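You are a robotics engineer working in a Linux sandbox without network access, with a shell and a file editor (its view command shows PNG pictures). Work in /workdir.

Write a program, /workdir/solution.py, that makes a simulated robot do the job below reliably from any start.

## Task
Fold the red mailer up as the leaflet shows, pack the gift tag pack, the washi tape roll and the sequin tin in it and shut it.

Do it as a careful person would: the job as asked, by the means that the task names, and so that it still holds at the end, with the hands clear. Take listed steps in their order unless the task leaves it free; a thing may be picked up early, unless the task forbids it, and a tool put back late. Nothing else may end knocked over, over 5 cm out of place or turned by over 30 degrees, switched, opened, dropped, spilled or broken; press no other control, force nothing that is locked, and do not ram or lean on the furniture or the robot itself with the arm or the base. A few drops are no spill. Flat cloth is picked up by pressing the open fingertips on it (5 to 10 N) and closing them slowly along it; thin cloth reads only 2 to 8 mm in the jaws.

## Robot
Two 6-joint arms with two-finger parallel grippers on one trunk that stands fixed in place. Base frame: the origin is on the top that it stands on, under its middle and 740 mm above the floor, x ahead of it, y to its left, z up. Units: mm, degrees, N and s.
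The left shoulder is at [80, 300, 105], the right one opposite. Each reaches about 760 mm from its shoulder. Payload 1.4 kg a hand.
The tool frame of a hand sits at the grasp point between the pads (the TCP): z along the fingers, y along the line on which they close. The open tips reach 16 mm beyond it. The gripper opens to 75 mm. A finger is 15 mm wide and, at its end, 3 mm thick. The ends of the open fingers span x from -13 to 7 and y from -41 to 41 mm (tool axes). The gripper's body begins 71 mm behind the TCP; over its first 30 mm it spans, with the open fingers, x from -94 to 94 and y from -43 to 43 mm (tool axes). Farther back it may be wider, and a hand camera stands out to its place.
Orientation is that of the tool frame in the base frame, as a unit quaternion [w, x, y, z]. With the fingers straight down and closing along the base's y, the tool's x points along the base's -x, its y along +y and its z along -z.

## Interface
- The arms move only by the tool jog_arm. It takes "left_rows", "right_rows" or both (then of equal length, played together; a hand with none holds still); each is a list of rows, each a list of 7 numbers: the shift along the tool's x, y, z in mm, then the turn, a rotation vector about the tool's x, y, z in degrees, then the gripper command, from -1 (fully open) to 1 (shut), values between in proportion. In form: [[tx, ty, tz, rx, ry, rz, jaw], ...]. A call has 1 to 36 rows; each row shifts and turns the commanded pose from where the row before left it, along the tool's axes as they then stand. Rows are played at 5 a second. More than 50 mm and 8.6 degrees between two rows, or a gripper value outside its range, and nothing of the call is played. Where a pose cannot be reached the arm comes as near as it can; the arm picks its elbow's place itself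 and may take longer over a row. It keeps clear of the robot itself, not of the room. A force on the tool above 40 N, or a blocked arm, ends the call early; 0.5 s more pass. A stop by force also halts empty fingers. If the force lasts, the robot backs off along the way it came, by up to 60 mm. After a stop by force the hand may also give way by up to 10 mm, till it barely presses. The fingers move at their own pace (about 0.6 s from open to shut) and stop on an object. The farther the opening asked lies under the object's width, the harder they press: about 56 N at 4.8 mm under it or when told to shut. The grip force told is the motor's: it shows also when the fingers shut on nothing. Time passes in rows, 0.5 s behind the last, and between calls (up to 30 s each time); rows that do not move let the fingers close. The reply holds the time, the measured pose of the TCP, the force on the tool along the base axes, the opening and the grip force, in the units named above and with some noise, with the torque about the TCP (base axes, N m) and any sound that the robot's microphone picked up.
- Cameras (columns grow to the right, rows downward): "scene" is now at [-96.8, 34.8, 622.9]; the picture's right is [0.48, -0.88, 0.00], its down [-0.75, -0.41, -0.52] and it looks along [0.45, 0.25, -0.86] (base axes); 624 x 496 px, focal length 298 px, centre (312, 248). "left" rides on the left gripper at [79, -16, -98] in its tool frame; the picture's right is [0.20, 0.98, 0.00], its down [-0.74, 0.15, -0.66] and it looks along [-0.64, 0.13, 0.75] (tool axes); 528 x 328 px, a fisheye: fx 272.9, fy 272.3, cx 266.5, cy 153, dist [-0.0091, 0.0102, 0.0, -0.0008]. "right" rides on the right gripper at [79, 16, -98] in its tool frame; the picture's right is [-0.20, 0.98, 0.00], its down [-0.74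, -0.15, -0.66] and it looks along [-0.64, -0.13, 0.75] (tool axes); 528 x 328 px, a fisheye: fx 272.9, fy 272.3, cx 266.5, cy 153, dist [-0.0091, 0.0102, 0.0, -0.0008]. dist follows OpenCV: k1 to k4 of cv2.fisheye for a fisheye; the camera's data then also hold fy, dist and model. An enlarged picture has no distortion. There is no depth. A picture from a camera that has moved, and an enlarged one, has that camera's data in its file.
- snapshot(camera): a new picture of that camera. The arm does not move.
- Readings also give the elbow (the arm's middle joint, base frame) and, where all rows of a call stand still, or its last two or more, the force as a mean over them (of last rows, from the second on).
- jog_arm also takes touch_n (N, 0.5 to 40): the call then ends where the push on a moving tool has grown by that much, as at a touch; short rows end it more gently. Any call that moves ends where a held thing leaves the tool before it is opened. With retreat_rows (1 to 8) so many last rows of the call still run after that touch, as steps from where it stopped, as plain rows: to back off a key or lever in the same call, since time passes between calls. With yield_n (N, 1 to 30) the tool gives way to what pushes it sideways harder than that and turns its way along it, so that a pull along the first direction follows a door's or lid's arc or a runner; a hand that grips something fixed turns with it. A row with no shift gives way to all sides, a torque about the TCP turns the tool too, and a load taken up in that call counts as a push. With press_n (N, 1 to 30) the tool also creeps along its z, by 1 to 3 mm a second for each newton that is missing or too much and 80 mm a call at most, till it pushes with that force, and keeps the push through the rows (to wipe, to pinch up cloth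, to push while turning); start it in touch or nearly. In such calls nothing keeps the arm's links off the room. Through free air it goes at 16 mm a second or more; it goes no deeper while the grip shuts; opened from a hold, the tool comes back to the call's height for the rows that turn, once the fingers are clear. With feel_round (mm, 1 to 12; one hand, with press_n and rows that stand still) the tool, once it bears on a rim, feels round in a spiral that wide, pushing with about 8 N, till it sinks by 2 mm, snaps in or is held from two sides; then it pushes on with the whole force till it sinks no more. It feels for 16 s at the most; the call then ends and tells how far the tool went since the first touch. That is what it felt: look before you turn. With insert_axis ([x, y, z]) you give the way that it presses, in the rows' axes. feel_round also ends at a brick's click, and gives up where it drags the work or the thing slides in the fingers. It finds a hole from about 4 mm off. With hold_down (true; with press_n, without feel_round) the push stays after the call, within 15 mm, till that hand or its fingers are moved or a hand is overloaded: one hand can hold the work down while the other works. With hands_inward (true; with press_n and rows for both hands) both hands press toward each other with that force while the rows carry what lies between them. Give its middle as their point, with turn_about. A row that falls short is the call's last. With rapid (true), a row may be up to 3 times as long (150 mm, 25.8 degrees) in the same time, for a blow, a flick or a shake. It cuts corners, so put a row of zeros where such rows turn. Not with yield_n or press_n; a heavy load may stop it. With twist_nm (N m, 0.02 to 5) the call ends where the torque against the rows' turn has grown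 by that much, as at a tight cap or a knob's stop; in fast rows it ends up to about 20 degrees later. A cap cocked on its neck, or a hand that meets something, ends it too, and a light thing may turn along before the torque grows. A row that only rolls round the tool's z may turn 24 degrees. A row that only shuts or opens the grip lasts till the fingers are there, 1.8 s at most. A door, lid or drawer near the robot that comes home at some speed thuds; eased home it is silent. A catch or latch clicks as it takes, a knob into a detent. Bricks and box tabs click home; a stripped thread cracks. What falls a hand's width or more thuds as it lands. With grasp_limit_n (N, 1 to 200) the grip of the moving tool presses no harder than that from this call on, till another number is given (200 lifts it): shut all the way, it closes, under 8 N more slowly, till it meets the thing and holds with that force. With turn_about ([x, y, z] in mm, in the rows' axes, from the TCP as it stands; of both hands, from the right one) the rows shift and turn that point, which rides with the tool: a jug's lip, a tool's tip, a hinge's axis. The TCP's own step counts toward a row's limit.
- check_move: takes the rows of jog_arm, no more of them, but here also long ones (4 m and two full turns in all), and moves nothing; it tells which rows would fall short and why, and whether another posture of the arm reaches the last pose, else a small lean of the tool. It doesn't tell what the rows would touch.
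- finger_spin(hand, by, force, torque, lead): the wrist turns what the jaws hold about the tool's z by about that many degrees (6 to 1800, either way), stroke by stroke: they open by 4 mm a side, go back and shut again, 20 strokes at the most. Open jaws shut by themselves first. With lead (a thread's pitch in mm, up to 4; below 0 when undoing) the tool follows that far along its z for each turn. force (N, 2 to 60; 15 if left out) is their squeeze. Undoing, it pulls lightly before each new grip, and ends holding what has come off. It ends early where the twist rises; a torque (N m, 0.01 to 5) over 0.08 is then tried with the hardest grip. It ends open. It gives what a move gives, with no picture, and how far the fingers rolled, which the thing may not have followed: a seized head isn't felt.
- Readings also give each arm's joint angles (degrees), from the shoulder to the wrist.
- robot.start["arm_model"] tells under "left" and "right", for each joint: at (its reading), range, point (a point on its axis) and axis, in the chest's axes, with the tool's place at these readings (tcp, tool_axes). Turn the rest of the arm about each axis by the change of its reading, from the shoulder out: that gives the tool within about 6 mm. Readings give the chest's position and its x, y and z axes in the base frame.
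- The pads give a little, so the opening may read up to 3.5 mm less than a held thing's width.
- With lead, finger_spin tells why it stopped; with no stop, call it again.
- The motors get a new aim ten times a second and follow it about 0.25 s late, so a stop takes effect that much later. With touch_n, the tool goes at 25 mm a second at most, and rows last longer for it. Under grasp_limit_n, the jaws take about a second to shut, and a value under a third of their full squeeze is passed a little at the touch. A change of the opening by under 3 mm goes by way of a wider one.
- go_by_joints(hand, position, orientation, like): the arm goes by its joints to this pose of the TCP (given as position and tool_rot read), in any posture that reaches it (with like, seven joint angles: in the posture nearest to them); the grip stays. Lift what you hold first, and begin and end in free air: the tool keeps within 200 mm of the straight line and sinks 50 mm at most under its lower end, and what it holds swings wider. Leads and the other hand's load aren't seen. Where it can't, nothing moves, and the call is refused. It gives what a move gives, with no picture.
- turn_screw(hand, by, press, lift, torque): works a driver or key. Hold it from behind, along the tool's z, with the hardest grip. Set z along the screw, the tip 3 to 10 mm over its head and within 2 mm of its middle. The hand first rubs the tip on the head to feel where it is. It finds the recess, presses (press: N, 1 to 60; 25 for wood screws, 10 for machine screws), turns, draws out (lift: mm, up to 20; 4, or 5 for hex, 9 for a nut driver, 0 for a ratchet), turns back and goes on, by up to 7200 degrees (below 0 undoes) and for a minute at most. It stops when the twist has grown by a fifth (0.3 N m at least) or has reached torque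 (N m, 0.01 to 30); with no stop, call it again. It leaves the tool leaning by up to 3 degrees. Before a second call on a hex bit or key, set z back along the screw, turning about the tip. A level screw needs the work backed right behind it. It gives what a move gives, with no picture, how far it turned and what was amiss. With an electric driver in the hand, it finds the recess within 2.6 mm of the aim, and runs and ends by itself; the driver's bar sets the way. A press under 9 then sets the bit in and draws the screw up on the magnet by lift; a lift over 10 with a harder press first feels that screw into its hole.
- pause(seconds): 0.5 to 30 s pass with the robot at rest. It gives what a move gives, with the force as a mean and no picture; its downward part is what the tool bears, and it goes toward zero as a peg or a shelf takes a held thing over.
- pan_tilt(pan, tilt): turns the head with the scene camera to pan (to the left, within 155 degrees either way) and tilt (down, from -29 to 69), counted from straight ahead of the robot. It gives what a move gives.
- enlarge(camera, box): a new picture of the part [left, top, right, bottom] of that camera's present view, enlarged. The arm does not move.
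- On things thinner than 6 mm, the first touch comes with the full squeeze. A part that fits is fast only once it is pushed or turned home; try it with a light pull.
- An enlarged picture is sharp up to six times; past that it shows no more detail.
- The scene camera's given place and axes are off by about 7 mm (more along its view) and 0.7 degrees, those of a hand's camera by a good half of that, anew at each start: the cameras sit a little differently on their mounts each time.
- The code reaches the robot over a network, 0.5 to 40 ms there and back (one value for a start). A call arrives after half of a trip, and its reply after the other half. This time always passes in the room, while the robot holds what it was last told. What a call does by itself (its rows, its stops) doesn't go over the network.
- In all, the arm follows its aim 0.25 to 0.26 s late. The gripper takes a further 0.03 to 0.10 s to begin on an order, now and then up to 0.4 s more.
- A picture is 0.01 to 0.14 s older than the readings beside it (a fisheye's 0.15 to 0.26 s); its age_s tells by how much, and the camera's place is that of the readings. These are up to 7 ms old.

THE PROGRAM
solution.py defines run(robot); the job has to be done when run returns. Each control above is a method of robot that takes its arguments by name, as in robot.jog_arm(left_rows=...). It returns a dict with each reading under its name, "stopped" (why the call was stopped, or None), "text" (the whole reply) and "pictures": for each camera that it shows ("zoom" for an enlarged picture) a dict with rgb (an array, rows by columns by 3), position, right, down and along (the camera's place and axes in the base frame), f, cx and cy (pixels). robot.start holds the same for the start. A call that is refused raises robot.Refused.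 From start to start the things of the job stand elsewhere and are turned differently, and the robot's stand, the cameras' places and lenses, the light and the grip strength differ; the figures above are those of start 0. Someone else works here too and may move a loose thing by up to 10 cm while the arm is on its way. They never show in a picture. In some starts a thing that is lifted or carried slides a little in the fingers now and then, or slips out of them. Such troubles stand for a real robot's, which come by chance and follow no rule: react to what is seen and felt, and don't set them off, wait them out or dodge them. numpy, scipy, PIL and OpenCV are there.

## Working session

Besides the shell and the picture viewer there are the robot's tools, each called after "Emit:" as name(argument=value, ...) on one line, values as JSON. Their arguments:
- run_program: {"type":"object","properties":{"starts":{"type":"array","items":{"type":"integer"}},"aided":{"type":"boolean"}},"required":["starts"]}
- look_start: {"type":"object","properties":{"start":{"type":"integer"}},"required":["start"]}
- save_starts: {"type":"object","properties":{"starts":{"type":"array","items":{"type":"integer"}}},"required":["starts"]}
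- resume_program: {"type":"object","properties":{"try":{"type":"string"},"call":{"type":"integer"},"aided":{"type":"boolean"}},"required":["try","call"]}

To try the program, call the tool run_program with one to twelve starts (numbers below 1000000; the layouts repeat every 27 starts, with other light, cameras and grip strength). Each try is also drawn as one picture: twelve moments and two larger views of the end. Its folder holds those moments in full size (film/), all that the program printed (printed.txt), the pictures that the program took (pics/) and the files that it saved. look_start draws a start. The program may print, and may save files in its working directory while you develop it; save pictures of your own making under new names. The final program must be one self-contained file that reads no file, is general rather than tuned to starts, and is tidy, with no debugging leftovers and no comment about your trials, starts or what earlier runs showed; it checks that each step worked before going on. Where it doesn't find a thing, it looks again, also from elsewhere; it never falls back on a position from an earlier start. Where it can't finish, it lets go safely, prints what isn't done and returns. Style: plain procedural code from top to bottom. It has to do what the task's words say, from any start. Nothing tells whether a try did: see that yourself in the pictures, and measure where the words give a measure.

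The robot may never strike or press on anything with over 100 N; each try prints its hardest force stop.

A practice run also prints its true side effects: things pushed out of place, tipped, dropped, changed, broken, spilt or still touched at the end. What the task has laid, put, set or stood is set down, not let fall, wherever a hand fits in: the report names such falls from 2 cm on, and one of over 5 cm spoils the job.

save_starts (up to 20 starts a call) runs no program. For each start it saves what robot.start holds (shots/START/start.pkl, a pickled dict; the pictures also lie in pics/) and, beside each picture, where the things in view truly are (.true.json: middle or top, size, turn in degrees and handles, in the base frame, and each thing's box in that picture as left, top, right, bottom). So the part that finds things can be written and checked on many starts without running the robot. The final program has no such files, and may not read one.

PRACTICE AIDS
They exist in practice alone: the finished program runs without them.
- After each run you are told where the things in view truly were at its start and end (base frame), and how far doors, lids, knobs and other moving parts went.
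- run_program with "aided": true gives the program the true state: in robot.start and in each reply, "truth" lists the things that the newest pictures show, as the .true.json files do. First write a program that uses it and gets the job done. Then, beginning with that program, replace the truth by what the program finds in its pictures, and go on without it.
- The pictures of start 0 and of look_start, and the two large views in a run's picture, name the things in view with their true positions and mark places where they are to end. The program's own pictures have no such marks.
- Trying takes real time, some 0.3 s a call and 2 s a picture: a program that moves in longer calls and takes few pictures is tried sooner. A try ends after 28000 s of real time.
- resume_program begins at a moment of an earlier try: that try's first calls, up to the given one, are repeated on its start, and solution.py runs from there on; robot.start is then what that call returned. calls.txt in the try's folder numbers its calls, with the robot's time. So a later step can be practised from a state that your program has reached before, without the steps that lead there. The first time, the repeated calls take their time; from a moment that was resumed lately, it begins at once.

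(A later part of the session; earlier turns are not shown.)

```bash
cd /workdir; sed -n 420,960p final.py
```

```text
def joint_path(hand, P, R, start=None):
    """A path through free air that turns the joints evenly."""
    start = start or S['cmd'][hand]
    q0, q1 = ik(hand, *start)[0], ik(hand, P, R)[0]
    n = int(max(2, np.abs(q1 - q0).max() / 5))
    lowest = min(P[2], start[0][2])
    stations = [fk(hand, q0 + (q1 - q0) * k / n) for k in range(1, n)]
    return dense(start, [spaced(hand, np.r_[p[:2], max(p[2], lowest)], Q) for p, Q in stations] + [(P, R)], 44, 8.0)


def swing(hand, P, R, jaw=None):
    """Go to a pose through free air."""
    return play({hand: joint_path(hand, np.asarray(P, float), R)}, None if jaw is None else {hand: jaw})


def reach(hand, p, R, jaw, by=70, tip=TIP):
    """Go to the pose that lies so far back from p along the fingers."""
    swing(hand, *pose_at(hand, p - by * R[:, 2], R, tip=tip), jaw=jaw)


def settle(hand, tol=1.0, tries=3):
    """Make up for the distance by which friction leaves the hand short of its command."""
    goal = S['cmd'][hand]
    for _ in range(tries):
        sync(hand)
        if np.linalg.norm(S['cmd'][hand][0] - goal[0]) < tol:
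            break
        move(hand, [goal, goal])
    S['cmd'][hand] = goal


def settle_both():
    """The same for both hands at once."""
    goal = dict(S['cmd'])
    for hand in BASE:
        sync(hand)
    both(goal.get, goal.get)


def land(hand, p, R, tip=TIP):
    """Lower a fingertip until it rests on what lies at p; returns that point as felt."""
    p = p * [1, 1, 0]
    move(hand, [pose_at(hand, p + 14 * UP, R, None, tip)])
    settle(hand, tries=1)
    move(hand, [pose_at(hand, p - 6 * UP, R, None, tip)], step=5)
    return p + tip_of(hand, tip)[2] * UP


def press(hand, p, R, newtons, aside=0):
    """Press the fingertips down on p and keep the push."""
    move(hand, [pose_at(hand, p + 12 * UP, R)], step=20)
    settle(hand, tries=1)
    move(hand, [pose_at(hand, p, R), pose_at(hand, p, R, -4 * UP)], step=8)
    p = tip_of(hand)
    move(hand, [pose_at(hand, p, R, -newtons * UP), pose_at(hand, p, R, aside - newtons * UP)], step=12)
    S['held', hand] = p, R


def unpress(hand, rise=40):
    """End that push and rise."""
    p, R = tip_of(hand), S.pop(('held', hand))[1]
    move(hand, [pose_at(hand, p, R), pose_at(hand, p + rise * UP, R)], step=15)


def unload(hand):
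    """Take the push off a hand."""
    R = S.pop(('held', hand), measured(hand))[1]
    move(hand, [pose_at(hand, tip_of(hand), R)], step=15)


def set_down(hand):
    """Lower a thing that is still in the fingers until it touches."""
    if S.pop(('load', hand), False) and S['last'][hand + '_width'] > 12:
        shift(hand, -tip_of(hand)[2] * UP, step=5, touch_n=8)


def part_fingers(hand):
    """Open the fingers if they hold anything."""
    width = S['last'][hand + '_width']
    if width > 0.8:
        grip(hand, jaw_for(np.clip(width + 12, 40, 75)), grasp_limit_n=200)


def leave(hand):
    """Rise clear of the mailer and go home round its side."""
    p, R = tip_of(hand), S['cmd'][hand][1]
    p[2] = max(p[2], 105)
    out = np.array([0, SIDE[hand] * np.clip(275 - SIDE[hand] * p[1], 0, 170), 0])
    away = [pose_at(hand, p + out / 4, R), pose_at(hand, p + out - [20, 0, 0], R)]
    first, *rest = [spaced(hand, *pose) for pose in dense(S['cmd'][hand], away, 30)]
    move(hand, [first, *takewhile(lambda pose: ik(hand, *pose)[1] > -3, rest)], step=44)
    swing(hand, *home(hand))


def let_go(hand):
    """End a hold and go home."""
    unload(hand)
    part_fingers(hand)
    leave(hand)


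def go_home(*hands):
    """Send these hands home, or both."""
    play({h: joint_path(h, *home(h)) for h in hands or BASE})
    for hand in hands or BASE:
        settle(hand, 25, 2)


def clear_hands():
    """Let go safely with both hands, the one that steadies the mailer last."""
    for hand in sorted(BASE, key=lambda h: ('held', h) in S):
        if np.linalg.norm(S['cmd'][hand][0] - home(hand)[0]) > 25:
            for step in (unload, set_down, part_fingers, back_off, leave):
                with suppress(Setback):
                    step(hand)


# ---- The mailer ------------------------------------------------------------------------------------------------------
# Its state is a dict of x, y, yaw and an angle for each panel (0 flat, 90 folded). Its own frame lies in the middle of
# the floor, with y towards the lid. Panels that come in pairs are named (name, sign of x).

def panel_table():
    """For each panel: its parent, its crease's distance from the middle, its outward direction and its outline when
    flat.
    """
    span = lambda x, y0, y1: [(-x, y0), (x, y0), (x, y1), (-x, y1)]
    table = {'floor': (None, 0, (0, 0), span(98.3, -61.5, 61.5)),
             'front': ('floor', 61.5, (0, -1), span(95, -125.5, -61.5)),
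             'back': ('floor', 61.5, (0, 1), span(95, 61.5, 126.5)),
             'lid': ('back', 126.5, (0, 1), span(87, 126.5, 245.7)),
             'tuck': ('lid', 245.7, (0, 1),
                      [(-81, 245.7), (81, 245.7), (81, 286), (76, 298), (64, 304), (-64, 304), (-76, 298), (-81, 286)])}
    for s in (1, -1):
        side = lambda points, t=1: [(s * x, t * y) for x, y in points]
        ear = [(95, 64), (150.5, 64), (150.5, 108), (125, 122), (95, 124)]
        wing = [(87, 127), (105, 133), (125, 152), (141, 177), (141, 219), (87, 239)]
        table['front ear', s] = 'front', 95, (s, 0), side(ear, -1)
        table['back ear', s] = 'back', 95, (s, 0), side(ear)
        table['wing', s] = 'lid', 87, (s, 0), side(wing)
        table['outer', s] = 'floor', 98.3, (s, 0), side([(98.3, -61.5), (163.3, -61.5), (163.3, 61.5), (98.3, 61.5)])
        table['top', s] = ('outer', s), 163.3, (s, 0), side([(163.3, -58), (170.1, -58), (170.1, 58), (163.3, 58)])
        table['inner', s] = ('top', s), 170.1, (s, 0), side([(170.1, -58), (231, -55.5), (231, 55.5), (170.1, 58)])
    return {k: (parent, at, np.array([*d, 0.]), np.array([(x, y, 1.5) for x, y in outline]))
            for k, (parent, at, d, outline) in table.items()}


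def twist(point, axis):
    """The generator of turns about an axis through a point."""
    K = np.zeros((4, 4))
    K[:3, :3] = np.cross(np.eye(3), axis)
    K[:3, 3] = cross(point, axis)
    return K


def outline_table():
    """Points round all panels (panel, place, outward normal, whether the edge is cut), and each outline as half-planes.
    """
    polygons = [outline[:, :2].astype('f4') for *_, outline in PANELS.values()]
    rows, fences = [], np.zeros((len(polygons), 8, 3))
    for i, V in enumerate(polygons):
        for j, (a, b) in enumerate(zip(V, np.roll(V, -1, 0))):
            length = np.linalg.norm(b - a)
            n = np.array([(b - a)[1], (a - b)[0]]) / length
            n *= np.sign(n @ (a - V.mean(0)))
            fences[i, j] = *n, -n @ a
            for t in np.arange(4, length - 3, 5):
                p = a + (b - a) * t / length
                cut = all(cv2.pointPolygonTest(W, tuple(map(float, p + n)), False) < 0 for W in polygons)
                rows.append([i, *p, 1.5, *n, 0, cut])
    rows = np.array(rows)
    return rows[:, 0].astype(int), rows[:, 1:4], rows[:, 4:7], rows[:, 7] > 0, fences


PANELS = panel_table()
HINGES = {name: twist(d * at + 1.5 * UP, cross(d, UP) if parent else UP) for name, (parent, at, d, _) in PANELS.items()}
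OWNER, RIM, OUTWARD, CUT, FENCES = outline_table()


def fold(box):
    """Axes and origin of every panel in the base frame. The state's values may be arrays."""
    placed = {}
    for name, (parent, *_) in PANELS.items():
        K, angle = HINGES[name], np.radians(box.get(name, 0) if parent else box['yaw'])
        M = np.eye(4) + np.multiply.outer(np.sin(angle), K) + np.multiply.outer(1 - np.cos(angle), K @ K)
        if not parent:
            M[..., 0, 3], M[..., 1, 3] = box['x'], box['y']
        placed[name] = placed[parent] @ M if parent else M
    return {name: (M[..., :3, :3], M[..., :3, 3]) for name, M in placed.items()}


def frames(box):
    """The same as two arrays."""
    return [np.array(part) for part in zip(*fold(box).values())]


def on(box, name, x, y, z=1.5):
    """Where a point of the flat blank is once its panel is folded."""
    R, t = fold(box)[name]
    return t + R @ np.array([x, y, z], float)


def inside(box, x, y, z):
    """A point of the mailer's frame in the base frame."""
    return on(box, 'floor', x, y, z)


def axes(box):
    """The mailer's x and y axes."""
    B = turn(UP, box['yaw'])
    return B[:, 0], B[:, 1]


def rim_points(box, local=RIM, owner=OWNER):
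    """The outline points in the base frame."""
    R, t = frames(box)
    return np.einsum('nij,nj->ni', R[owner], local) + t[owner]


def pose_of(box):
    """The place and yaw of a state."""
    return {k: box[k] for k in ('x', 'y', 'yaw')}


def pivoted(box, degrees):
    """The pose after the blank has turned about its front crease."""
    pivot = inside(box, 0, -70, 0)
    x, y, _ = pivot + turn(UP, degrees) @ (inside(box, 0, 0, 0) - pivot)
    return dict(x=x, y=y, yaw=box['yaw'] + degrees)


def near_end(box, hand, x):
    """The distance x along the walls, signed towards this hand."""
    return x * np.sign(axes(box)[0] @ (BASE[hand] - inside(box, 0, 0, 0)))


def flap_edge(box, flap, x):
    """A point on the free edge of a flat flap, and the direction from there to its crease."""
    _, _, d, outline = PANELS[flap]
    return inside(box, x, d[1] * (outline @ d).max(), 0), -turn(UP, box['yaw']) @ d


def wing_spot(box, hand, angle, r, off=0):
    """A point on this hand's lid wing, r from the crease, with the wing at this angle."""
    m = -SIDE[hand]
    return on({**box, ('wing', m): angle}, ('wing', m), m * (87 + r), 192, -off)


def over_crease(box, hand, r, angle):
    """A point r beyond the back crease, with back wall and lid at this angle."""
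    return on({**box, 'back': angle}, 'back', 15 * SIDE[hand], 61.5 + r, 0)


def angle(panel):
    """A panel's angle as last seen."""
    return S['box'].get(panel, 0)


def lies_at(goal, mm=25, degrees=12):
    """Whether the mailer was last seen near this pose."""
    box = S['box']
    return np.hypot(box['x'] - goal['x'],
                    box['y'] - goal['y']) < mm and abs((box['yaw'] - goal['yaw'] + 180) % 360 - 180) < degrees


def in_box(p):
    """Whether p lies between the walls."""
    return (abs((p - inside(S['box'], 0, 0, 0)) @ turn(UP, S['box']['yaw']))[:2] < [90, 60]).all()


# ---- Pictures --------------------------------------------------------------------------------------------------------

# Where each hand's camera sits in the tool frame.
MOUNT = {'left': (np.array([78.55, -16.3, -97.7]), rotation([-34.38, -27.93, 74.68])),
         'right': (np.array([78.55, 16.3, -97.7]), rotation([-29.52, -36.23, 96.78]))}


def mounted(hand, P, R, error):
    """The pose of a hand's camera."""
    return P + R @ (MOUNT[hand][0] + error[12:15]), R @ rotation(error[15:]) @ MOUNT[hand][1]


def shifted(picture, error):
    """The pose of the head camera, given its error."""
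    R = np.column_stack([picture[k] for k in ('right', 'down', 'along')])
    return picture['position'] + R @ error[:3], R @ rotation(error[3:])


def project(view, points, pose=None):
    """The pixels at which points show."""
    t, R = pose or view['pose']
    d = (np.atleast_2d(points) - t) @ R
    if 'dist' in view:
        r = np.hypot(d[:, 0], d[:, 1]) + 1e-9
        angle = np.minimum(np.arctan2(r, d[:, 2]), 1.6)
        scale = angle * np.polyval([*view['dist'][::-1], 1], angle ** 2) / r
    else:
        scale = 1 / np.maximum(d[:, 2], 30)
    return d[:, :2] * scale[:, None] * [view['f'], view.get('fy', view['f'])] + [view['cx'], view['cy']]


def sampled(view, image, points):
    """The values of an image at the pixels where points show."""
    u, v = project(view, points.reshape(-1, 3)).T
    return map_coordinates(image, [v, u], order=0).reshape(points.shape[:-1])


def arm_cover(view, hands):
    """The pixels that the pole and these arms may hide."""
    limbs = [([0, 0, 0], [0, 0, 10], 52), ([0, 0, 0], [-110, 0, 330], 24)]
    for hand in hands:
        P, R = measured(hand)
        (base, shoulder, elbow, wrist, W, _), joint_axes = chain(hand, ik(hand, P, R)[0])[2:]
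        half, upper = S['last'][hand + '_width'] / 2, unit(elbow - shoulder)
        limbs += [(base, shoulder, 52), (shoulder, elbow, 55), (elbow, elbow + 70 * upper, 66),
                  (elbow + 45 * upper, wrist, 54), (wrist, W, 58), (W, W + 80 * R[:, 2], 48),
                  (W, W + 70 * joint_axes[4], 45)]
        parts = [([-65, 0, -82], [-20, 0, -82], 55), ([-20, 0, -118], MOUNT[hand][0], 14),
                 (MOUNT[hand][0], MOUNT[hand][0], 32)]
        parts += [([x, s * (half + 14), -62], [0, s * half, 10], 16) for s in (1, -1) for x in (-85, -60, -35, -5)]
        limbs += [(P + R @ a, P + R @ b, radius) for a, b, radius in parts]
    cover = np.zeros(view['rgb'].shape[:2], 'u1')
    for a, b, radius in limbs:
        points = np.linspace(a, b, 10)
        for (u, v), depth in zip(np.clip(project(view, points), -9999, 9999),
                                 np.linalg.norm(points - view['pose'][0], axis=1)):
            cv2.circle(cover, (int(u), int(v)), int(1.1 * radius * view['f'] / depth), 1, -1)
    return cover > 0


def prepare(picture, camera):
    """A picture with its camera's pose, its redness, and a vote per pixel: red, not red or hidden."""
    view = dict(picture)
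    rgb = view['rgb'].astype('f4')
    view['redness'] = (rgb[..., 0] - np.maximum(rgb[..., 1], rgb[..., 2])) / (rgb[..., 0] + rgb[..., 1] + 10)
    if camera in BASE:
        view['q'] = sagged(camera, ik(camera, *reading(camera))[0])
        view['pose'] = mounted(camera, *measured(camera), S['error'][camera])
        hidden = (cv2.blur(rgb[..., 0], (3, 3)) < 85) | arm_cover(view, [OTHER[camera]])
    else:
        view['pose'] = shifted(picture, S['error']['scene'])
        hidden = arm_cover(view, BASE)
    red = cv2.blur(view['redness'], (3, 3)) > 0.27
    view['hidden'] = hidden & ~red
    view['vote'] = np.where(red, 1, np.where(hidden, 0, -1)).astype('f4')
    return view


def snap(camera):
    """A new picture."""
    return prepare(S['robot'].snapshot(camera=camera)['pictures'][camera], camera)


def head(pan, tilt):
    """Turn the head and take a picture."""
    note(S['robot'].pan_tilt(pan=float(pan), tilt=float(tilt)))
    S['scene'] = snap('scene')
    return S['scene']


def close_up(points, margin):
    """An enlarged picture of the part of the scene that holds the points."""
    H, W = S['scene']['rgb'].shape[:2]
    uv = project(S['scene'], points)
    half = min(max(np.ptp(uv[:, 0]) / 2 + margin, (np.ptp(uv[:, 1]) / 2 + margin) * W / H),
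               W / 2 - 1) * np.array([1, H / W])
    middle = np.clip((uv.min(0) + uv.max(0)) / 2, half, [W, H] - half)
    reply = S['robot'].enlarge(camera='scene', box=[int(v) for v in (*(middle - half), *(middle + half))])
    return prepare(reply['pictures']['zoom'], 'scene')


# ---- Finding the mailer ----------------------------------------------------------------------------------------------

def first_hit(box, eye, points):
    """For each panel, at which fraction of the way from the eye to each point it is met (inf if never)."""
    R, t = frames(box)
    origin = np.einsum('pj,pji->pi', eye - t, R)
    rays = (points - eye) @ R
    k = (1.5 - origin[:, None, 2]) / (rays[..., 2] + 1e-9)
    hit = origin[:, None, :] + k[..., None] * rays
    hit[..., 2] = 1
    return np.where((hit @ FENCES.transpose(0, 2, 1) <= 0).all(2) & (k > 0), k, np.inf)


def visible_rim(view, box):
    """The outline points that should show as edges, with their pixels and normals."""
    R = frames(box)[0]
    eye = view['pose'][0]
    sight = eye - rim_points(box)
    distance = np.linalg.norm(sight, axis=1)
    sight = np.einsum('nj,nji->ni', sight / distance[:, None], R[OWNER])
    local = RIM + 1.5 * np.sign(sight[:, 2:]) * UP
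    P, beyond, ahead = (rim_points(box, local + d) for d in (0, OUTWARD, np.cross(UP, OUTWARD)))
    uv = project(view, P)
    along = project(view, ahead) - uv
    normal = along[:, ::-1] * [1, -1] / (np.linalg.norm(along, axis=1)[:, None] + 1e-9)
    normal *= np.sign(((project(view, beyond) - uv) * normal).sum(1))[:, None]
    aside = normal @ view['pose'][1][:, :2].T
    hits = first_hit(box, eye, P)
    hits[OWNER, np.arange(len(P))] = np.inf
    in_front = (hits.min(0) - 1) * distance > -1
    clear = np.isinf(first_hit(box, eye, P + 3 * aside).min(0)) & np.isinf(first_hit(box, eye, P + 8 * aside).min(0))
    cut_shows = CUT & ((sight * OUTWARD).sum(1) > 0.45) & (box.get('back', 0) > 45)
    framed = (uv > 4).all(1) & (uv < np.array(view['rgb'].shape[1::-1]) - 5).all(1)
    keep = in_front & framed & (clear | cut_shows) & (abs(sight[:, 2]) > 0.08)
    return local[keep], OWNER[keep], uv[keep], normal[keep]


def edge_profile(view, uv, normal, reach):
    """How sharply the red ends, along each normal."""
    steps = np.arange(-reach - 2, reach + 2.1, 0.5)
    along = normal[:, ::-1] * [1, -1]
    sample = lambda image, q: map_coordinates(image, [q[..., 1], q[..., 0]], order=1, cval=np.nan, output='f4')
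    q = uv[:, None] + steps[:, None] * normal[:, None]
    redness = sum(sample(view['redness'], q + d * along[:, None]) for d in (-2, 0, 2)) / 3
    hidden = sample(view['hidden'].astype('f4'), q + 1.5 * normal[:, None])[:, 4:-4] != 0
    drop = np.nan_to_num(np.minimum(redness[:, 1:-7], 0.6) - redness[:, 7:-1]) * (redness[:, :-8] > 0.28)
    return steps[4:-4], np.where(hidden, 0, np.maximum(drop, 0)), hidden


def match_edges(view, box, reach):
    """The edge found within reach pixels of each visible outline point."""
    local, owner, uv, normal = visible_rim(view, box)
    steps, drop, hidden = edge_profile(view, uv, normal, reach)
    best = np.argmax(np.minimum(drop, 0.3) + 0.2 * drop - 0.003 * abs(steps), 1)
    found = drop[np.arange(len(best)), best] > 0.14
    weight = drop ** 3 * (abs(steps - steps[best, None]) <= 2) + 1e-12
    offset = weight @ steps / weight.sum(1)
    return dict(local=local[found], owner=owner[found], at=(uv + offset[:, None] * normal)[found], normal=normal[found],
                offset=offset[found], expected=(~hidden[:, len(steps) // 2]).sum())


def edge_errors(view, match, box, pose=None):
    """The pixels between matched edges and a state's outline."""
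    return ((project(view, rim_points(box, match['local'], match['owner']),
                     pose) - match['at']) * match['normal']).sum(1)


def locate_blank(view):
    """Score and pose of the flat blank, searched for over the whole table."""
    cell, corner = 6, np.array([-260, -760])
    X, Y = np.meshgrid(np.arange(180) * cell + corner[0], np.arange(254) * cell + corner[1])
    uv = project(view, np.stack([X, Y, 0 * X + 3], -1).reshape(-1, 3)).reshape(*X.shape, 2).astype('f4')
    votes = cv2.remap(view['vote'], uv, None, cv2.INTER_LINEAR)
    results = []
    for yaw in range(0, 360, 4):
        shape = np.zeros((109, 109), 'u1')
        for *_, outline in PANELS.values():
            cv2.fillConvexPoly(shape, np.round(16 * ((outline @ turn(UP, yaw).T)[:, :2] / cell + 54)).astype('i4'),
                               1, shift=4)
        pattern = 1.5 * shape - 0.5 * cv2.dilate(shape, np.ones((7, 7)))
        _, score, _, (i, j) = cv2.minMaxLoc(cv2.matchTemplate(votes, pattern.astype('f4'), cv2.TM_CCORR))
        results.append((score / shape.sum(), corner[0] + (i + 54) * cell, corner[1] + (j + 54) * cell, yaw))
    score, x, y, yaw = max(results)
    return score, dict(x=float(x), y=float(y), yaw=float(yaw))


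def fit_edges(view, box, spread, reaches):
    """Fit the values named in spread to the edges; returns the state and how well its edges match."""
    keys = list(spread)
    prior, scale = np.array([box.get(k, 0.) for k in keys]), np.array(list(spread.values()), float)
    for reach in reaches:
        match = match_edges(view, box, reach)

        def errors(values):
            e = edge_errors(view, match, {**box, **dict(zip(keys, values))})
            return np.r_[e / (1 + (6 * e / reach) ** 2) ** 0.3, 3 * (values - prior) / scale]

        box = {**box, **dict(zip(keys, np.clip(least_squares(errors, [box.get(k, 0.) for k in keys], ftol=1e-3).x,
                                               prior - 4 * scale, prior + 4 * scale)))}
    match = match_edges(view, box, 3)
    return box, 2 * (abs(match['offset']) < 2).sum() - match['expected']


def silhouettes(view, boxes, shrink):
    """The masks of many states at once."""
    H, W = view['vote'].shape
    corners = [np.einsum('nij,kj->nki', R, PANELS[name][3]) + t[:, None] for name, (R, t) in fold(boxes).items()]
    corners = [np.round(16 * (project(view, c.reshape(-1, 3)) + 0.5) / shrink - 8).astype('i4').reshape(len(c), -1, 2)
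               for c in corners]
    for polygons in zip(*corners):
        mask = np.zeros((H // shrink, W // shrink), 'u1')
        for polygon in polygons:
            cv2.fillConvexPoly(mask, polygon, 1, shift=4)
        yield mask


def fit_region(view, prior, spread, count=60, rounds=24):
    """Fit the values named in spread to the red region by random search."""
    keys, random = list(spread), np.random.default_rng(0)
    centre, scale = np.array([prior.get(k, 0.) for k in keys]), np.array(list(spread.values()), float)
    votes = cv2.resize(view['vote'], None, fx=0.5, fy=0.5, interpolation=cv2.INTER_AREA)
    per_square_mm = (view['f'] / 2 / np.linalg.norm(view['pose'][0] - [prior['x'], prior['y'], 40])) ** 2
    mean, covariance = np.zeros(len(keys)), 1.5 * np.eye(len(keys))
    for _ in range(rounds):
        z = np.clip(random.multivariate_normal(mean, covariance, count), -5, 5)
        masks = silhouettes(view, {**prior, **dict(zip(keys, (centre + z * scale).T))}, 2)
        score = np.array([votes[mask > 0].sum() for mask in masks]) / per_square_mm - 40 * np.log1p(z ** 2).sum(1)
        best = z[np.argsort(-score)[:count // 5]]
        mean, covariance = best.mean(0), 0.55 * covariance + 0.45 * (best - mean).T @ (best - mean) / len(best)
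    return np.sort(score)[-count // 5:].mean(), {**prior, **dict(zip(keys, centre + mean * scale))}


def best_fit(view, priors, spread):
    """The best of the fits that begin at the priors."""
    fits = []
    for prior in priors:
        overlap, box = fit_region(view, prior, spread)
        box, edges = fit_edges(view, box, spread, (6, 4, 3))
        fits.append((overlap + 25 * edges + 300 * (prior is priors[0]), box))
    return max(fits, key=lambda fit: fit[0])[1]


def misfit(view, box):
    """The area near the outline, in square mm, over which picture and state disagree."""
    mask = next(silhouettes(view, {**box, **{k: np.array([box[k]]) for k in ('x', 'y', 'yaw')}}, 1))
    inward, outward = (cv2.distanceTransform(m, cv2.DIST_L2, 3) for m in (mask, 1 - mask))
    mm = view['f'] / np.linalg.norm(view['pose'][0] - [box['x'], box['y'], 40])
    missing, extra = ((view['vote'] < 0) & (inward > 3 * mm) & (inward < 14 * mm),
                      (view['vote'] > 0) & (outward > 3 * mm) & (outward < 14 * mm))
    return sum(cv2.morphologyEx(part.astype('u1'), cv2.MORPH_OPEN, np.ones((int(4 * mm),) * 2)).sum()
               for part in (missing, extra)) / mm ** 2


# ---- Calibration -----------------------------------------------------------------------------------------------------

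# The left hand's views of the flat blank (x, y, z, azimuth, tilt, roll); the right hand's are mirrored.
VIEWPOINTS = [(230, -40, 80, -50, 0, -90), (190, 10, 90, -80, 50, -120), (200, 160, 110, -90, 60, -120),
              (220, 150, 100, -110, 60, -110), (230, 210, 130, -80, 30, 30), (220, 80, 90, -20, 40, 120),
              (190, 40, 70, -60, 0, 110)]


def fit_camera(view, box):
    """The blank's edges as matched in one picture, or None if too few are found."""
    t, R = view['pose']
    moved = lambda x: (t + x[:3], rotation(x[3:]) @ R)
    x = np.zeros(6)
    for reach in (36, 24, 14, 8, 4, 3):
        match = match_edges({**view, 'pose': moved(x)}, box, reach)
        errors = lambda x: np.r_[edge_errors(view, match, box, moved(x)), x[:3] / (8 if reach > 20 else 40), x[3:] / 6]
```

```bash
cd /workdir; sed -n 960,1430p final.py
```

```text
        errors = lambda x: np.r_[edge_errors(view, match, box, moved(x)), x[:3] / (8 if reach > 20 else 40), x[3:] / 6]
        x = least_squares(errors, x, loss='cauchy', f_scale=max(0.7, reach / 6), ftol=1e-3).x
    good = abs(edge_errors(view, match, box, moved(x))) < 1.2
    return {k: match[k][good]
            for k in ('local', 'owner', 'at', 'normal')} if good.sum() > max(30, 0.55 * match['expected']) else None


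def finger_ends(hand, views):
    """The pixels of the open fingertips in a hand's pictures."""
    image = np.percentile([view['rgb'][..., 0] for view in views], 60, axis=0).astype('f4')
    ends = []
    for u, v in project(views[0], FINGER_ENDS, MOUNT[hand]).astype(int) - [35, 32]:
        patch = cv2.resize(image[v:v + 80, u:u + 70], None, fx=4, fy=4, interpolation=cv2.INTER_CUBIC)
        dark = patch < (np.percentile(patch, 5) + np.median(patch[:60])) / 2
        _, labels, stats, _ = cv2.connectedComponentsWithStats(dark.astype('u1'))
        rows, columns = np.nonzero(labels == 1 + np.argmax(stats[1:, 4]))
        ends.append([u + columns[rows < rows.min() + 10].mean() / 4 - 0.4, v + rows.min() / 4 - 0.5])
    return np.array(ends)


def solve_errors(box, scene, pictures):
    """The blank's pose and the errors of cameras and arms that fit all pictures; None if too few pictures match."""
    scene_match = fit_camera(scene, box)
    matches = {hand: [(view, m) for view in views for m in [fit_camera(view, box)] if m]
               for hand, views in pictures.items()}
    if scene_match is None or min(map(len, matches.values())) < 4:
        return None
    ends = {hand: finger_ends(hand, views) for hand, views in pictures.items()}
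    split = lambda x: ({**box, 'x': x[0], 'y': x[1], 'yaw': x[2]}, dict(scene=x[3:9], left=x[9:27], right=x[27:]))
    weighed = lambda e: e / np.sqrt(len(e) / 20)

    def errors(x):
        trial, error = split(x)
        parts = [2 * weighed(edge_errors(scene, scene_match, trial, shifted(scene, error['scene']))),
                 error['scene'] / [7, 7, 12, 0.7, 0.7, 0.7]]
        for hand in BASE:
            e = error[hand]
            parts += [weighed(edge_errors(view, m, trial, mounted(hand, *corrected(hand, view['q'], e), e)))
                      for view, m in matches[hand]]
            parts += [(e - USUAL_ERROR) / ERROR_SPREAD,
                      1.5 * (project(pictures[hand][0], FINGER_ENDS, mounted(hand, np.zeros(3), np.eye(3), e))
                             - ends[hand]).ravel()]
        return np.concatenate(parts)

    result = least_squares(errors, np.r_[box['x'], box['y'], box['yaw'], np.zeros(6), USUAL_ERROR, USUAL_ERROR],
                           loss='soft_l1', f_scale=2, ftol=1e-4)
    return split(result.x)


# ---- Finding the things, the leaflet and the board -------------------------------------------------------------------

def top_face(name, yaw, cell):
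    """A drawing of a thing from above, and its mask."""
    grid = np.arange(-48 // cell, 48 // cell + 1) * cell
    x, y, _ = np.moveaxis(np.dstack([*np.meshgrid(grid, grid), np.zeros((len(grid),) * 2)]) @ turn(UP, yaw), 2, 0)
    r = np.hypot(x, y)
    layers = {'gift tag pack': [((abs(x) < 39) & (abs(y) < 24), (190, 145, 95)),
                                ((abs(x - 26) < 8) & (abs(y + 3) < 10), (155, 118, 82)),
                                ((x > -32) & (x < 13.5) & (abs(y) < 14) & (abs(y) < 22 - 1.3 * x + 0.1),
                                 (235, 230, 210)), ((y > -9) & (abs(x + 14) < 3.6 - 0.32 * y), (85, 120, 70))],
              'washi tape roll': [(r < 22.5, (205, 105, 125)), (r < 16.5, (190, 165, 160)), (r < 14.5, (75, 75, 65))],
              'sequin tin': [(r < 24.5, (175, 172, 165)), (r < 21, (60, 85, 160)), (r < 10, (95, 115, 170))]}[name]
    face = np.zeros((*r.shape, 3), 'f4')
    for region, colour in layers:
        face[region] = colour
    return face, layers[0][0].astype('f4')


def tints(rgb):
    """Brightness and two colour differences, on a log scale."""
    r, g, b = np.moveaxis(np.log(rgb.astype('f4') + 12), 2, 0)
    return np.dstack([(r + g + b) / 3, 1.5 * (r - g), 1.5 * (b - g)])


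def match_item(view, name, low, high, cell, yaws, top):
    """The best match of a drawing in a top view of the rectangle from low to high."""
    X, Y = np.meshgrid(*(np.arange(a - 48, b + 49, cell) for a, b in zip(low, high)))
    uv = project(view, np.stack([X, Y, 0 * X + top], -1).reshape(-1, 3)).reshape(*X.shape, 2).astype('f4')
    image = tints(cv2.remap(view['rgb'], uv, None, cv2.INTER_LINEAR))
    channels, energy = cv2.split(image), (image ** 2).sum(2)
    results = []
    for yaw in yaws:
        face, mask = top_face(name, yaw, cell)
        face, weight = tints(face), mask / mask.sum()
        usual = np.tensordot(weight, face, 2)
        pattern = (face - usual) * weight[..., None]
        contrast = (pattern * (face - usual)).sum()
        mean = np.dstack([cv2.matchTemplate(c, weight, cv2.TM_CCORR) for c in channels])
        spread = np.maximum(cv2.matchTemplate(energy, weight, cv2.TM_CCORR) - (mean ** 2).sum(2), 0.3 * contrast)
        score = (cv2.matchTemplate(image, pattern, cv2.TM_CCORR) / np.sqrt(spread * contrast)
                 - 0.4 * ((mean - usual)[..., 1:] ** 2).sum(2))
        _, best, _, (i, j) = cv2.minMaxLoc(score)
        results.append((best, low[0] + i * cell, low[1] + j * cell, yaw))
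    return max(results)


def locate_item(view, name, low, high, top=22):
    """Score, place and yaw of a thing within a rectangle; the yaw of a round one is None."""
    oblong = name == 'gift tag pack'
    score, x, y, yaw = match_item(view, name, low, high, 3, range(0, 360 if oblong else 1, 12), top)
    score, x, y, yaw = match_item(view, name, (x - 6, y - 6), (x + 6, y + 6), 1,
                                  yaw + np.arange(-8, 9, 2) * oblong, top)
    return score, np.array([x, y, top - 13.]), yaw if oblong else None


def on_board(view, p):
    """Whether the green board shows round p."""
    ring = project(view, [p + 48 * turn(UP, a)[:, 0] for a in range(0, 360, 15)])
    return (map_coordinates(tints(view['rgb'])[..., 1], ring.T[::-1]) < -0.2).mean() > 0.25


def items_around(view, p, expected):
    """The things still to pack that a hand's picture shows near p."""
    found = {}
    for name in S['to pack']:
        score, at, yaw = locate_item(view, name, p[:2] - 130, p[:2] + 130)
        if name in expected and score < 0.7:
            near = locate_item(view, name, expected[name][0][:2] - 6, expected[name][0][:2] + 6)
            score, at, yaw = max((score, at, yaw), (near[0] + 0.13, *near[1:]), key=lambda match: match[0])
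        if score > 0.5 and not on_board(view, at):
            at, yaw = locate_item(view, name, at[:2] - 21, at[:2] + 21, 16)[1:]
        if score > 0.5:
            found[name] = at, yaw
    return found


def locate_leaflet(view):
    """Foot and axes of the standing leaflet, found by its grid of red drawings, or None."""
    red = np.where(view['rgb'][..., 0] < 60, 0, cv2.blur(tints(view['rgb'])[..., 1], (3, 3)))
    drawing, margin = [(-20, -10), (20, -10), (0, 12)], [(-66, -25), (66, -25), (-55, 30), (55, 30),
                                                         (-35, -43), (35, -43)]
    cells = np.array([[(u + du, v + dv) for du, dv in drawing + margin] for u in (-137, 0, 137)
                      for v in (52, 138, 226)])
    sheet = np.dstack([cells[..., 0], 6 + 0.47 * cells[..., 1], 0.88 * cells[..., 1]])
    places, yaws = np.mgrid[200:650:8, -450:451:8, 0:1].reshape(3, -1).T, np.arange(-170, -9, 4)
    samples = (sampled(view, red, places[:, None, None] + sheet @ turn(UP, yaw).T) for yaw in yaws)
    score = np.array([np.clip((seen[..., :3].min(2) - seen[..., 3:].max(2)) / 0.25, 0, 1).mean(1) for seen in samples])
    weight = score ** 8 / (score ** 8).sum()
    return (weight.sum(0) @ places, turn(UP, weight.sum(1) @ yaws)) if score.max() > 0.45 else None


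def locate_board(view):
    """Middle, axes and half size of the green board, or None."""
    grid = np.moveaxis(np.mgrid[-200:700:4, -750:750:4, 6:7][..., 0], 0, 2)
    green = sampled(view, (tints(view['rgb'])[..., 1] < -0.35) & ~view['hidden'], grid).astype('u1')
    _, labels, stats, _ = cv2.connectedComponentsWithStats(cv2.morphologyEx(green, cv2.MORPH_CLOSE, np.ones((5, 5))))
    if stats[1:, 4].max(initial=0) < 200:
        return None
    (x, y), size, yaw = cv2.minAreaRect(grid[labels == 1 + stats[1:, 4].argmax()][:, :2].astype('f4'))
    return np.array([x, y, 0]), turn(UP, yaw), np.array(size) / 2


# ---- Moves on the blank ----------------------------------------------------------------------------------------------

def slide(box, goal):
    """Drag the flat blank towards the goal under a fingertip."""
    d = inside(goal, 0, 0, 0) - inside(box, 0, 0, 0)
    d *= min(1.7, 190 / np.linalg.norm(d))

    def merit(choice):
        hand, p, R = choice
        return min(3, *(leeway(hand, *pose_at(hand, q, R)) for q in (p, p + 50 * UP, p + d, p + d + 40 * UP)))

    spots = [(hand, inside(box, x, y, 3)) for hand in nearest_first(inside(box, 0, 0, 0))
             for x, y in [(0, 0), (0, 95), (0, 186), (130, 0), (-130, 0)]]
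    hand, p, R = max(((hand, p, leaning(hand, p + d / 2, tilt)) for hand, p in spots for tilt in (0, 8, 15)), key=merit)
    reach(hand, p + 20 * UP, R, 1, 30)
    p = land(hand, p, R)
    move(hand, [pose_at(hand, p + d * k, R, -4 * UP + 4 * unit(d)) for k in (0, 0.5, 1)], step=12)
    S['held', hand] = p, R
    unpress(hand, 50)


def shove(box, degrees):
    """Turn the flat blank by pushing sideways on its tuck flap."""
    m, stops = np.sign(degrees), [pivoted(box, a) for a in np.linspace(0, degrees, 6)]
    p, middle = inside(box, 104 * m, 268, 0), inside(stops[2], 80 * m, 264, 0)
    hand = nearest_first(middle)[0]
    R = max((leaning(hand, middle, tilt) for tilt in (15, 25, 35)),
            key=lambda R: min(6, leeway(hand, *pose_at(hand, p + 3 * UP, R))))
    reach(hand, p + 20 * UP, R, 1, 30)
    land(hand, p, R)
    for stop in stops:
        move(hand, [pose_at(hand, inside(stop, 82 * m, 264, tip_of(hand)[2]), R, -4 * UP - 1.5 * m * axes(stop)[0])],
             step=8)
    S['held', hand] = p, R
    unpress(hand, 50)


def flip_grasp(hand, box, flap, x, deg, leans=(0, 6, -6, 12, -12, 18, -18)):
    """The margin and the tool axes of the best posture for flip()."""
    edge, inward = flap_edge(box, flap, x)
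    across, options = cross(UP, inward), []
    for aside in leans:
        for s in (1, -1):
            R = turn(inward, aside) @ frame(-UP, s * across)
            poses = [pose_at(hand, edge + 74 * inward + h * UP, turn(across, a) @ R, None, pad_of(R, -inward, 74))
                     for a, h in [(-7, 33), (-7, 3), (deg / 2, 43), (deg, 3)]]
            P, Q = poses[-1]
            ease = min((P + HULL[hand] @ Q.T)[HULL[hand][:, 2] < -50, 2].min() / 3 - 4,
                       *(leeway(hand, *pose) for pose in poses))
            options.append((min(ease, 4) - abs(aside) / 100 + min(ik(hand, *pose)[1] for pose in poses) / 1000, R))
    return max(options, key=lambda option: option[0])


def flip(hand, box, flap, x, deg, dip, squeeze):
    """Raise a flat flap: one finger pins its crease, the other draws its edge up as the jaws close and the hand tips.
    """
    edge, inward = flap_edge(box, flap, x)
    tipped = lambda a, R: turn(cross(UP, inward), a) @ R
    R = flip_grasp(hand, box, flap, x, deg)[1]
    pusher, anchor = pad_of(R, inward, 74), pad_of(R, -inward, 74)
    swing(hand, *pose_at(hand, edge - 9 * inward + 35 * UP, tipped(-7, R), None, pusher), jaw=jaw_for(74))
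    p = land(hand, edge - 9 * inward, tipped(-7, R), pusher)
    move(hand, [pose_at(hand, p + k * inward, tipped(-7, R), -3 * UP + 1.5 * inward, pusher) for k in (0, 18)], step=5)
    p = tip_of(hand, pusher) + 74 * inward + 3 * UP
    at = lambda a, n: pose_at(hand, p, tipped(a, R), 2 * inward - n * UP, anchor)
    move(hand, [at(-dip, 6), at(-dip, 16)], step=6)
    r = grip(hand, 1, 6, grasp_limit_n=12)
    gap = r[hand + '_width']
    p, anchor = p - (74 - gap) / 2 * inward, pad_of(R, -inward, gap)
    try:
        for group in np.array_split(np.linspace(-2, deg, 24), 4):
            if S['last'][hand + '_width'] < 53:
                break
            move(hand, [at(a, 20) for a in group], grasp_limit_n=squeeze if group[0] > 0 else 12)
        else:
            wait(2)
            move(hand, [at(0.45 * deg, 20)], step=10)
    except Setback:
        pass
    R = measured(hand)[1]
    move(hand, [pose_at(hand, tip_of(hand, anchor) + 2 * UP, R, None, anchor)] * 3, jaw=-1, grasp_limit_n=200)
    anchor = pad_of(R, -inward, 75)
    move(hand, [pose_at(hand, p + 14 * UP, R, None, anchor), pose_at(hand, p + 45 * UP, R, None, anchor)], step=12)


def pinch_front(hand, box, x, R):
    """Grip the half-raised front wall from above and stand it up."""
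    angle = np.radians(box['front'])
    edge_y, edge_z = -61.5 - 64 * np.cos(angle), 1.5 + 64 * np.sin(angle)
    depth = min(26, edge_z - 7)
    p = inside(box, x, max(edge_y + 27, -88), edge_z - depth)
    reach(hand, p, R, -1, depth + 25)
    move(hand, [pose_at(hand, p + 12 * UP, R)])
    settle(hand, tries=1)
    move(hand, [pose_at(hand, p, R)], step=10)
    grip(hand, 1, 5, grasp_limit_n=16)
    move(hand, [pose_at(hand, inside(box, x, -68, 66 - depth), R)], step=5)
    grip(hand, 1, 3, grasp_limit_n=200)


def carried(box, route, P, R):
    """The hand's poses as it goes with the mailer along a route."""
    P, R = (P - inside(box, 0, 0, 0)) @ turn(UP, box['yaw']), turn(UP, -box['yaw']) @ R
    return [(inside(stop, *P), turn(UP, stop['yaw']) @ R) for stop in route]


def carry_grasp(hand, box, route):
    """The grip on the front wall that gets farthest along the route: (merit, hand, axes, part of the route)."""
    ex, ey = axes(box)
    options = []
    for aside in (0, 10, -10, 20, -20):
        for s in (1, -1):
            R = turn(ey, aside) @ frame(-UP, s * ex)
            paths = [carried(box, route, *pose_at(hand, inside(box, near_end(box, hand, 24), y, z), R))
                     for y, z in [(-64, 45), (-90, 75)]]
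            ease = np.minimum.accumulate([min(leeway(hand, *a), leeway(hand, *b)) for a, b in zip(*paths)])
            count = max(2, (ease > 0).sum())
            options.append((10 * count + min(ease[count - 1], 6) - abs(aside) / 100
                            + min(ik(hand, *pose)[1] for pose in paths[0]) / 1000, hand, R, route[:count]))
    return max(options, key=lambda option: option[0])


def carry(hand, box, R, route):
    """Move the blank along a route by its front wall."""
    ey = axes(box)[1]
    pinch_front(hand, box, near_end(box, hand, 24), R)
    p = tip_of(hand)
    p = p + (-64 - (p - inside(box, 0, 0, 0)) @ ey) * ey + 4 * UP
    poses = carried(box, route, *pose_at(hand, p, R))
    move(hand, [(P - k * axes(stop)[1], Q) for (P, Q), stop, k in zip(poses, route, np.linspace(0, 10, len(route)))],
         step=20)
    settle(hand, tries=1)
    shift(hand, -4 * UP)
    P, R = S['cmd'][hand]
    move(hand, [(P - 18 * axes(route[-1])[1], R)] * 3, jaw=-1)
    back_off(hand, 40)


def pin_floor(box, hand):
    """Hold the floor down with the closed fingers."""
    ey = axes(box)[1]
    p = inside(box, 10 * SIDE[hand], -15, 3)
    R = tool(hand, p, lean(ey, 43), ey)
    reach(hand, p + 12 * UP, R, 1, 80)
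    press(hand, p, R, 18, 4 * ey)


def facing_crease(box, hand, tilt):
    """Tool axes that point at the back crease from beyond the lid."""
    ey = axes(box)[1]
    return frame(lean(-ey, tilt), tool(hand, over_crease(box, hand, 260, 5), lean(-ey, 55), UP)[:, 0])


def lift_lid(box, hand):
    """Take the raised tuck flap and swing lid and back wall up, so that a finger fits under them."""
    pad = pad_of(facing_crease(box, hand, 55), UP, 40)

    def below(r, z, tilt):
        return pose_at(hand, over_crease(box, hand, r, 0) + z * UP, facing_crease(box, hand, tilt), None, pad)

    swing(hand, *below(258, 40, 58), jaw=jaw_for(40))
    level = np.clip(58 * np.sin(np.radians(box['tuck'])) - 4, 9, 16)
    move(hand, [below(258, level, 60)])
    settle(hand, tries=1)
    move(hand, [below(222, level + 2, 62)], step=8)

    def at(back, lid, tuck):
        p = on({**box, 'back': back, 'lid': lid, 'tuck': tuck}, 'tuck', 15 * SIDE[hand], 280)
        return pose_at(hand, p, facing_crease(box, hand, 90 - back - lid - tuck))

    move(hand, [at(4, 8, 14)], step=12)
    grip(hand, 1, 3)
    for back, lid, tuck in [(25, 12, 0), (50, 10, -5), (75, 8, -22)]:
        move(hand, [at(back - short, lid, tuck) for short in (14, 7, 0)], step=20)
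    move(hand, [at(60, 10, -12), at(48, 10, -5), at(35, 10, 0)], step=20)
    grip(hand, jaw_for(30), 2)
    back_off(hand, 45)


def crease_back(box, hand):
    """Push the back wall well past upright, so that it springs back to stand."""

    def at(r, angle, tilt, aside=0, newtons=0):
        R = turn(UP, SIDE[hand] * aside) @ facing_crease(box, hand, tilt)
        return pose_at(hand, over_crease(box, hand, r, angle), R,
                       newtons * fold({**box, 'back': angle})['back'][0][:, 2])

    move(hand, [at(280, 20, 62, 5), at(265, 12, 66, 10), at(215, 13, 70, 15)], step=25, jaw=1)
    move(hand, [at(205, 35, 78, 20), at(195, 54, 80, 20)], step=20)
    move(hand, [at(140, 54, 80, 20), at(90, 52, 76, 18), at(54, 50, 70, 12)], step=15)
    for angle, tilt, newtons in [(70, 64, 5), (90, 60, 5), (115, 55, 6), (135, 48, 7), (147, 42, 9), (159, 37, 14)]:
        move(hand, [at(48, angle, tilt, 0, newtons)], step=8)
    wait(8)
    move(hand, [at(52, 115, 52), at(55, 85, 58), at(75, 55, 60), at(140, 30, 55)], step=15)


# ---- Moves on the walls ----------------------------------------------------------------------------------------------

def hold_wall(box, hand, goal):
    """Grip the front wall from the side, bring the blank to the goal and hold it down there."""
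    ex, ey = axes(box)
    m = -SIDE[hand]
    y = -61.5 - 32 * np.cos(np.radians(box['front']))
    p = on(box, 'floor', 35 * m, y, 22)
    R = tool(hand, p, lean(-m * ex, 32), ey)
    reach(hand, p, R, -1, 70)
    move(hand, [pose_at(hand, p, R)], step=15)
    settle(hand, tries=1)
    R = turn(ex, 7) @ R
    move(hand, [pose_at(hand, p + (-64 - y) * 0.6 * ey + 4 * UP, R)] * 2, jaw=0)
    grip(hand, 1, 3, grasp_limit_n=16)
    grip(hand, 1, 2, grasp_limit_n=200)
    z = tip_of(hand)[2]
    p, R = on(goal, 'floor', 35 * m, -64.5, z), turn(UP, goal['yaw'] - box['yaw']) @ R
    move(hand, [pose_at(hand, p + 6 * UP, R)], step=15)
    settle(hand, tries=1)
    move(hand, [pose_at(hand, p, R), pose_at(hand, p, R, -14 * UP)], step=10)
    S['held', hand] = p, R


def upright_front(box, hand):
    """Set the held front wall square."""
    ex, ey = axes(box)
    p, R = S['held', hand]
    p, R = S['held', hand] = p + 3 * ey, turn(ex, -8) @ R
    move(hand, [pose_at(hand, p, R), pose_at(hand, p, R, -14 * UP)], step=8)


def fold_ear(box, hand, wall):
    """Sweep an ear well past square, so that it springs back to square."""
    ex, ey = axes(box)
    m, d = -SIDE[hand], PANELS[wall][2][1]
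    ear = (wall + ' ear', m)
    spot = lambda a, r, off=0: on({**box, ear: a}, ear, m * (95 + r), d * 88, -off)
    R = frame(lean(-m * ex, 56), -ey) if d > 0 else tool(hand, spot(0, 40), lean(-m * ex, 54), ey)
    swung = lambda a: turn(UP, -m * (d > 0) * np.interp(a, [-40, -12, 30, 122], [-13, 0, 0, 42])) @ R
    start = box.get(ear, 0)
    behind = spot(start, 46, np.interp(start, [-40, -12], [30, 16]))
    reach(hand, behind, swung(start), 1, 60)
    move(hand, [pose_at(hand, behind, swung(start))])
    settle(hand, tries=1)
    for group in [(20, 45), (70, 95), (120, 148)]:
        move(hand, [pose_at(hand, spot(a, 42), swung(a), 3 * unit(spot(a, 42, -1) - spot(a, 42))) for a in group],
             step=8)
    wait(5)
    move(hand, [pose_at(hand, spot(a, r), swung(a)) for a, r in [(130, 46), (95, 50), (60, 60)]], step=15)
    back_off(hand, 50)


def square_back(box, hand, seconds):
    """Push the back wall upright for a while."""
    ex, ey = axes(box)
    m = -SIDE[hand]
    R = frame(lean(-m * ex, 60), -ey)
    at = lambda x, y, z, F=None: pose_at(hand, on(box, 'floor', m * x, y, z), R, F)
    swing(hand, *at(135, 105, 55), jaw=1)
    move(hand, [at(80, 105, 36)], step=15)
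    move(hand, [at(80, 68, 40, -2 * ey), at(80, 66, 40, -5 * ey)], step=8)
    wait(seconds)
    move(hand, [at(80, 66, 40), at(85, 88, 40), at(150, 88, 50)], step=8)


def sideways(box, hand, tilt, forward=0):
    """Tool axes for work on this hand's side wall."""
    ex, ey = axes(box)
    return turn(ex, forward) @ frame(lean(SIDE[hand] * ex, tilt), -ey)


def roll_side(box, hand):
    """Get under a flat side flap, raise it and roll it over the ears, ending with the jaws astride."""
    holder, m = OTHER[hand], -SIDE[hand]
    held, square = S['held', holder]
    pivot, Q = inside(box, -98 * m, 0, 0), turn(axes(box)[1], -9 * m)
    below = lambda x: pose_at(hand, inside(box, x * m, 0, 14), sideways(box, hand, 56))
    reach(hand, inside(box, 250 * m, 0, 14), sideways(box, hand, 56), 1, 30)
    move(holder, [pose_at(holder, held, square), pose_at(holder, pivot + Q @ (held - pivot) + 3 * UP, Q @ square)],
         step=8)
    move(hand, [below(250)])
    settle(hand, tries=1)
    move(hand, [below(208)], step=10)
    upright_front(box, holder)

    def at(o, t, i, tilt, forward, newtons, gap=0):
        shape, R = {**box, ('outer', m): o, ('top', m): t, ('inner', m): i}, sideways(box, hand, tilt, forward)
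        return pose_at(hand, on(shape, ('inner', m), 208 * m, -5, 0), R, newtons * fold(shape)['inner', m][0][:, 2],
                       pad_of(R, m * axes(box)[0], gap))

    move(hand, [at(20, 3, 5, 56, 0, 1), at(40, 5, 10, 52, 0, 1), at(62, 8, 12, 45, 5, 2)], step=8)
    for newtons in (3, 7):
        move(hand, [at(82, 12, 18, 35, 12, 2), at(85, 25, 30, 25, 20, newtons)], step=8)
        if abs((tip_of(hand) - inside(box, 0, 0, 0)) @ axes(box)[0]) < 86:
            break
    else:
        raise Setback('the side wall does not roll over')
    for gap in (20, 40, 58):
        move(hand, [at(85, 25, 30, 25, 20, 3, gap)] * 2, jaw=jaw_for(gap))
    move(hand, [at(85, 40, 45, 18, 25, 4, 58)], step=8)


def catch_side(box, hand):
    """Stand up a side wall that has sprung half open, ending with the jaws astride."""
    m = -SIDE[hand]
    out, start = m * axes(box)[0], box['outer', m]
    upright_front(box, OTHER[hand])

    def at(angle, off, newtons=0):
        R = sideways(box, hand, np.clip(98 - angle, 0, 58), 25)
        p = on({**box, ('outer', m): angle}, ('outer', m), 148 * m, -5, 0)
        return pose_at(hand, p + off * out, R, -newtons * out, pad_of(R, -out, 72))

    reach(hand, inside(box, 250 * m, 0, 40), sideways(box, hand, 56), jaw_for(72), 30)
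    move(hand, [at(start, 60), at(start, 20)], step=15)
    settle(hand, tries=1)
    for angle in np.linspace(start, 88, 4)[1:]:
        move(hand, [at(angle, 0, 2)], step=8)


def comb_side(box, hand):
    """Lower the closing jaws over the side wall, which turns its inner leaf down."""
```

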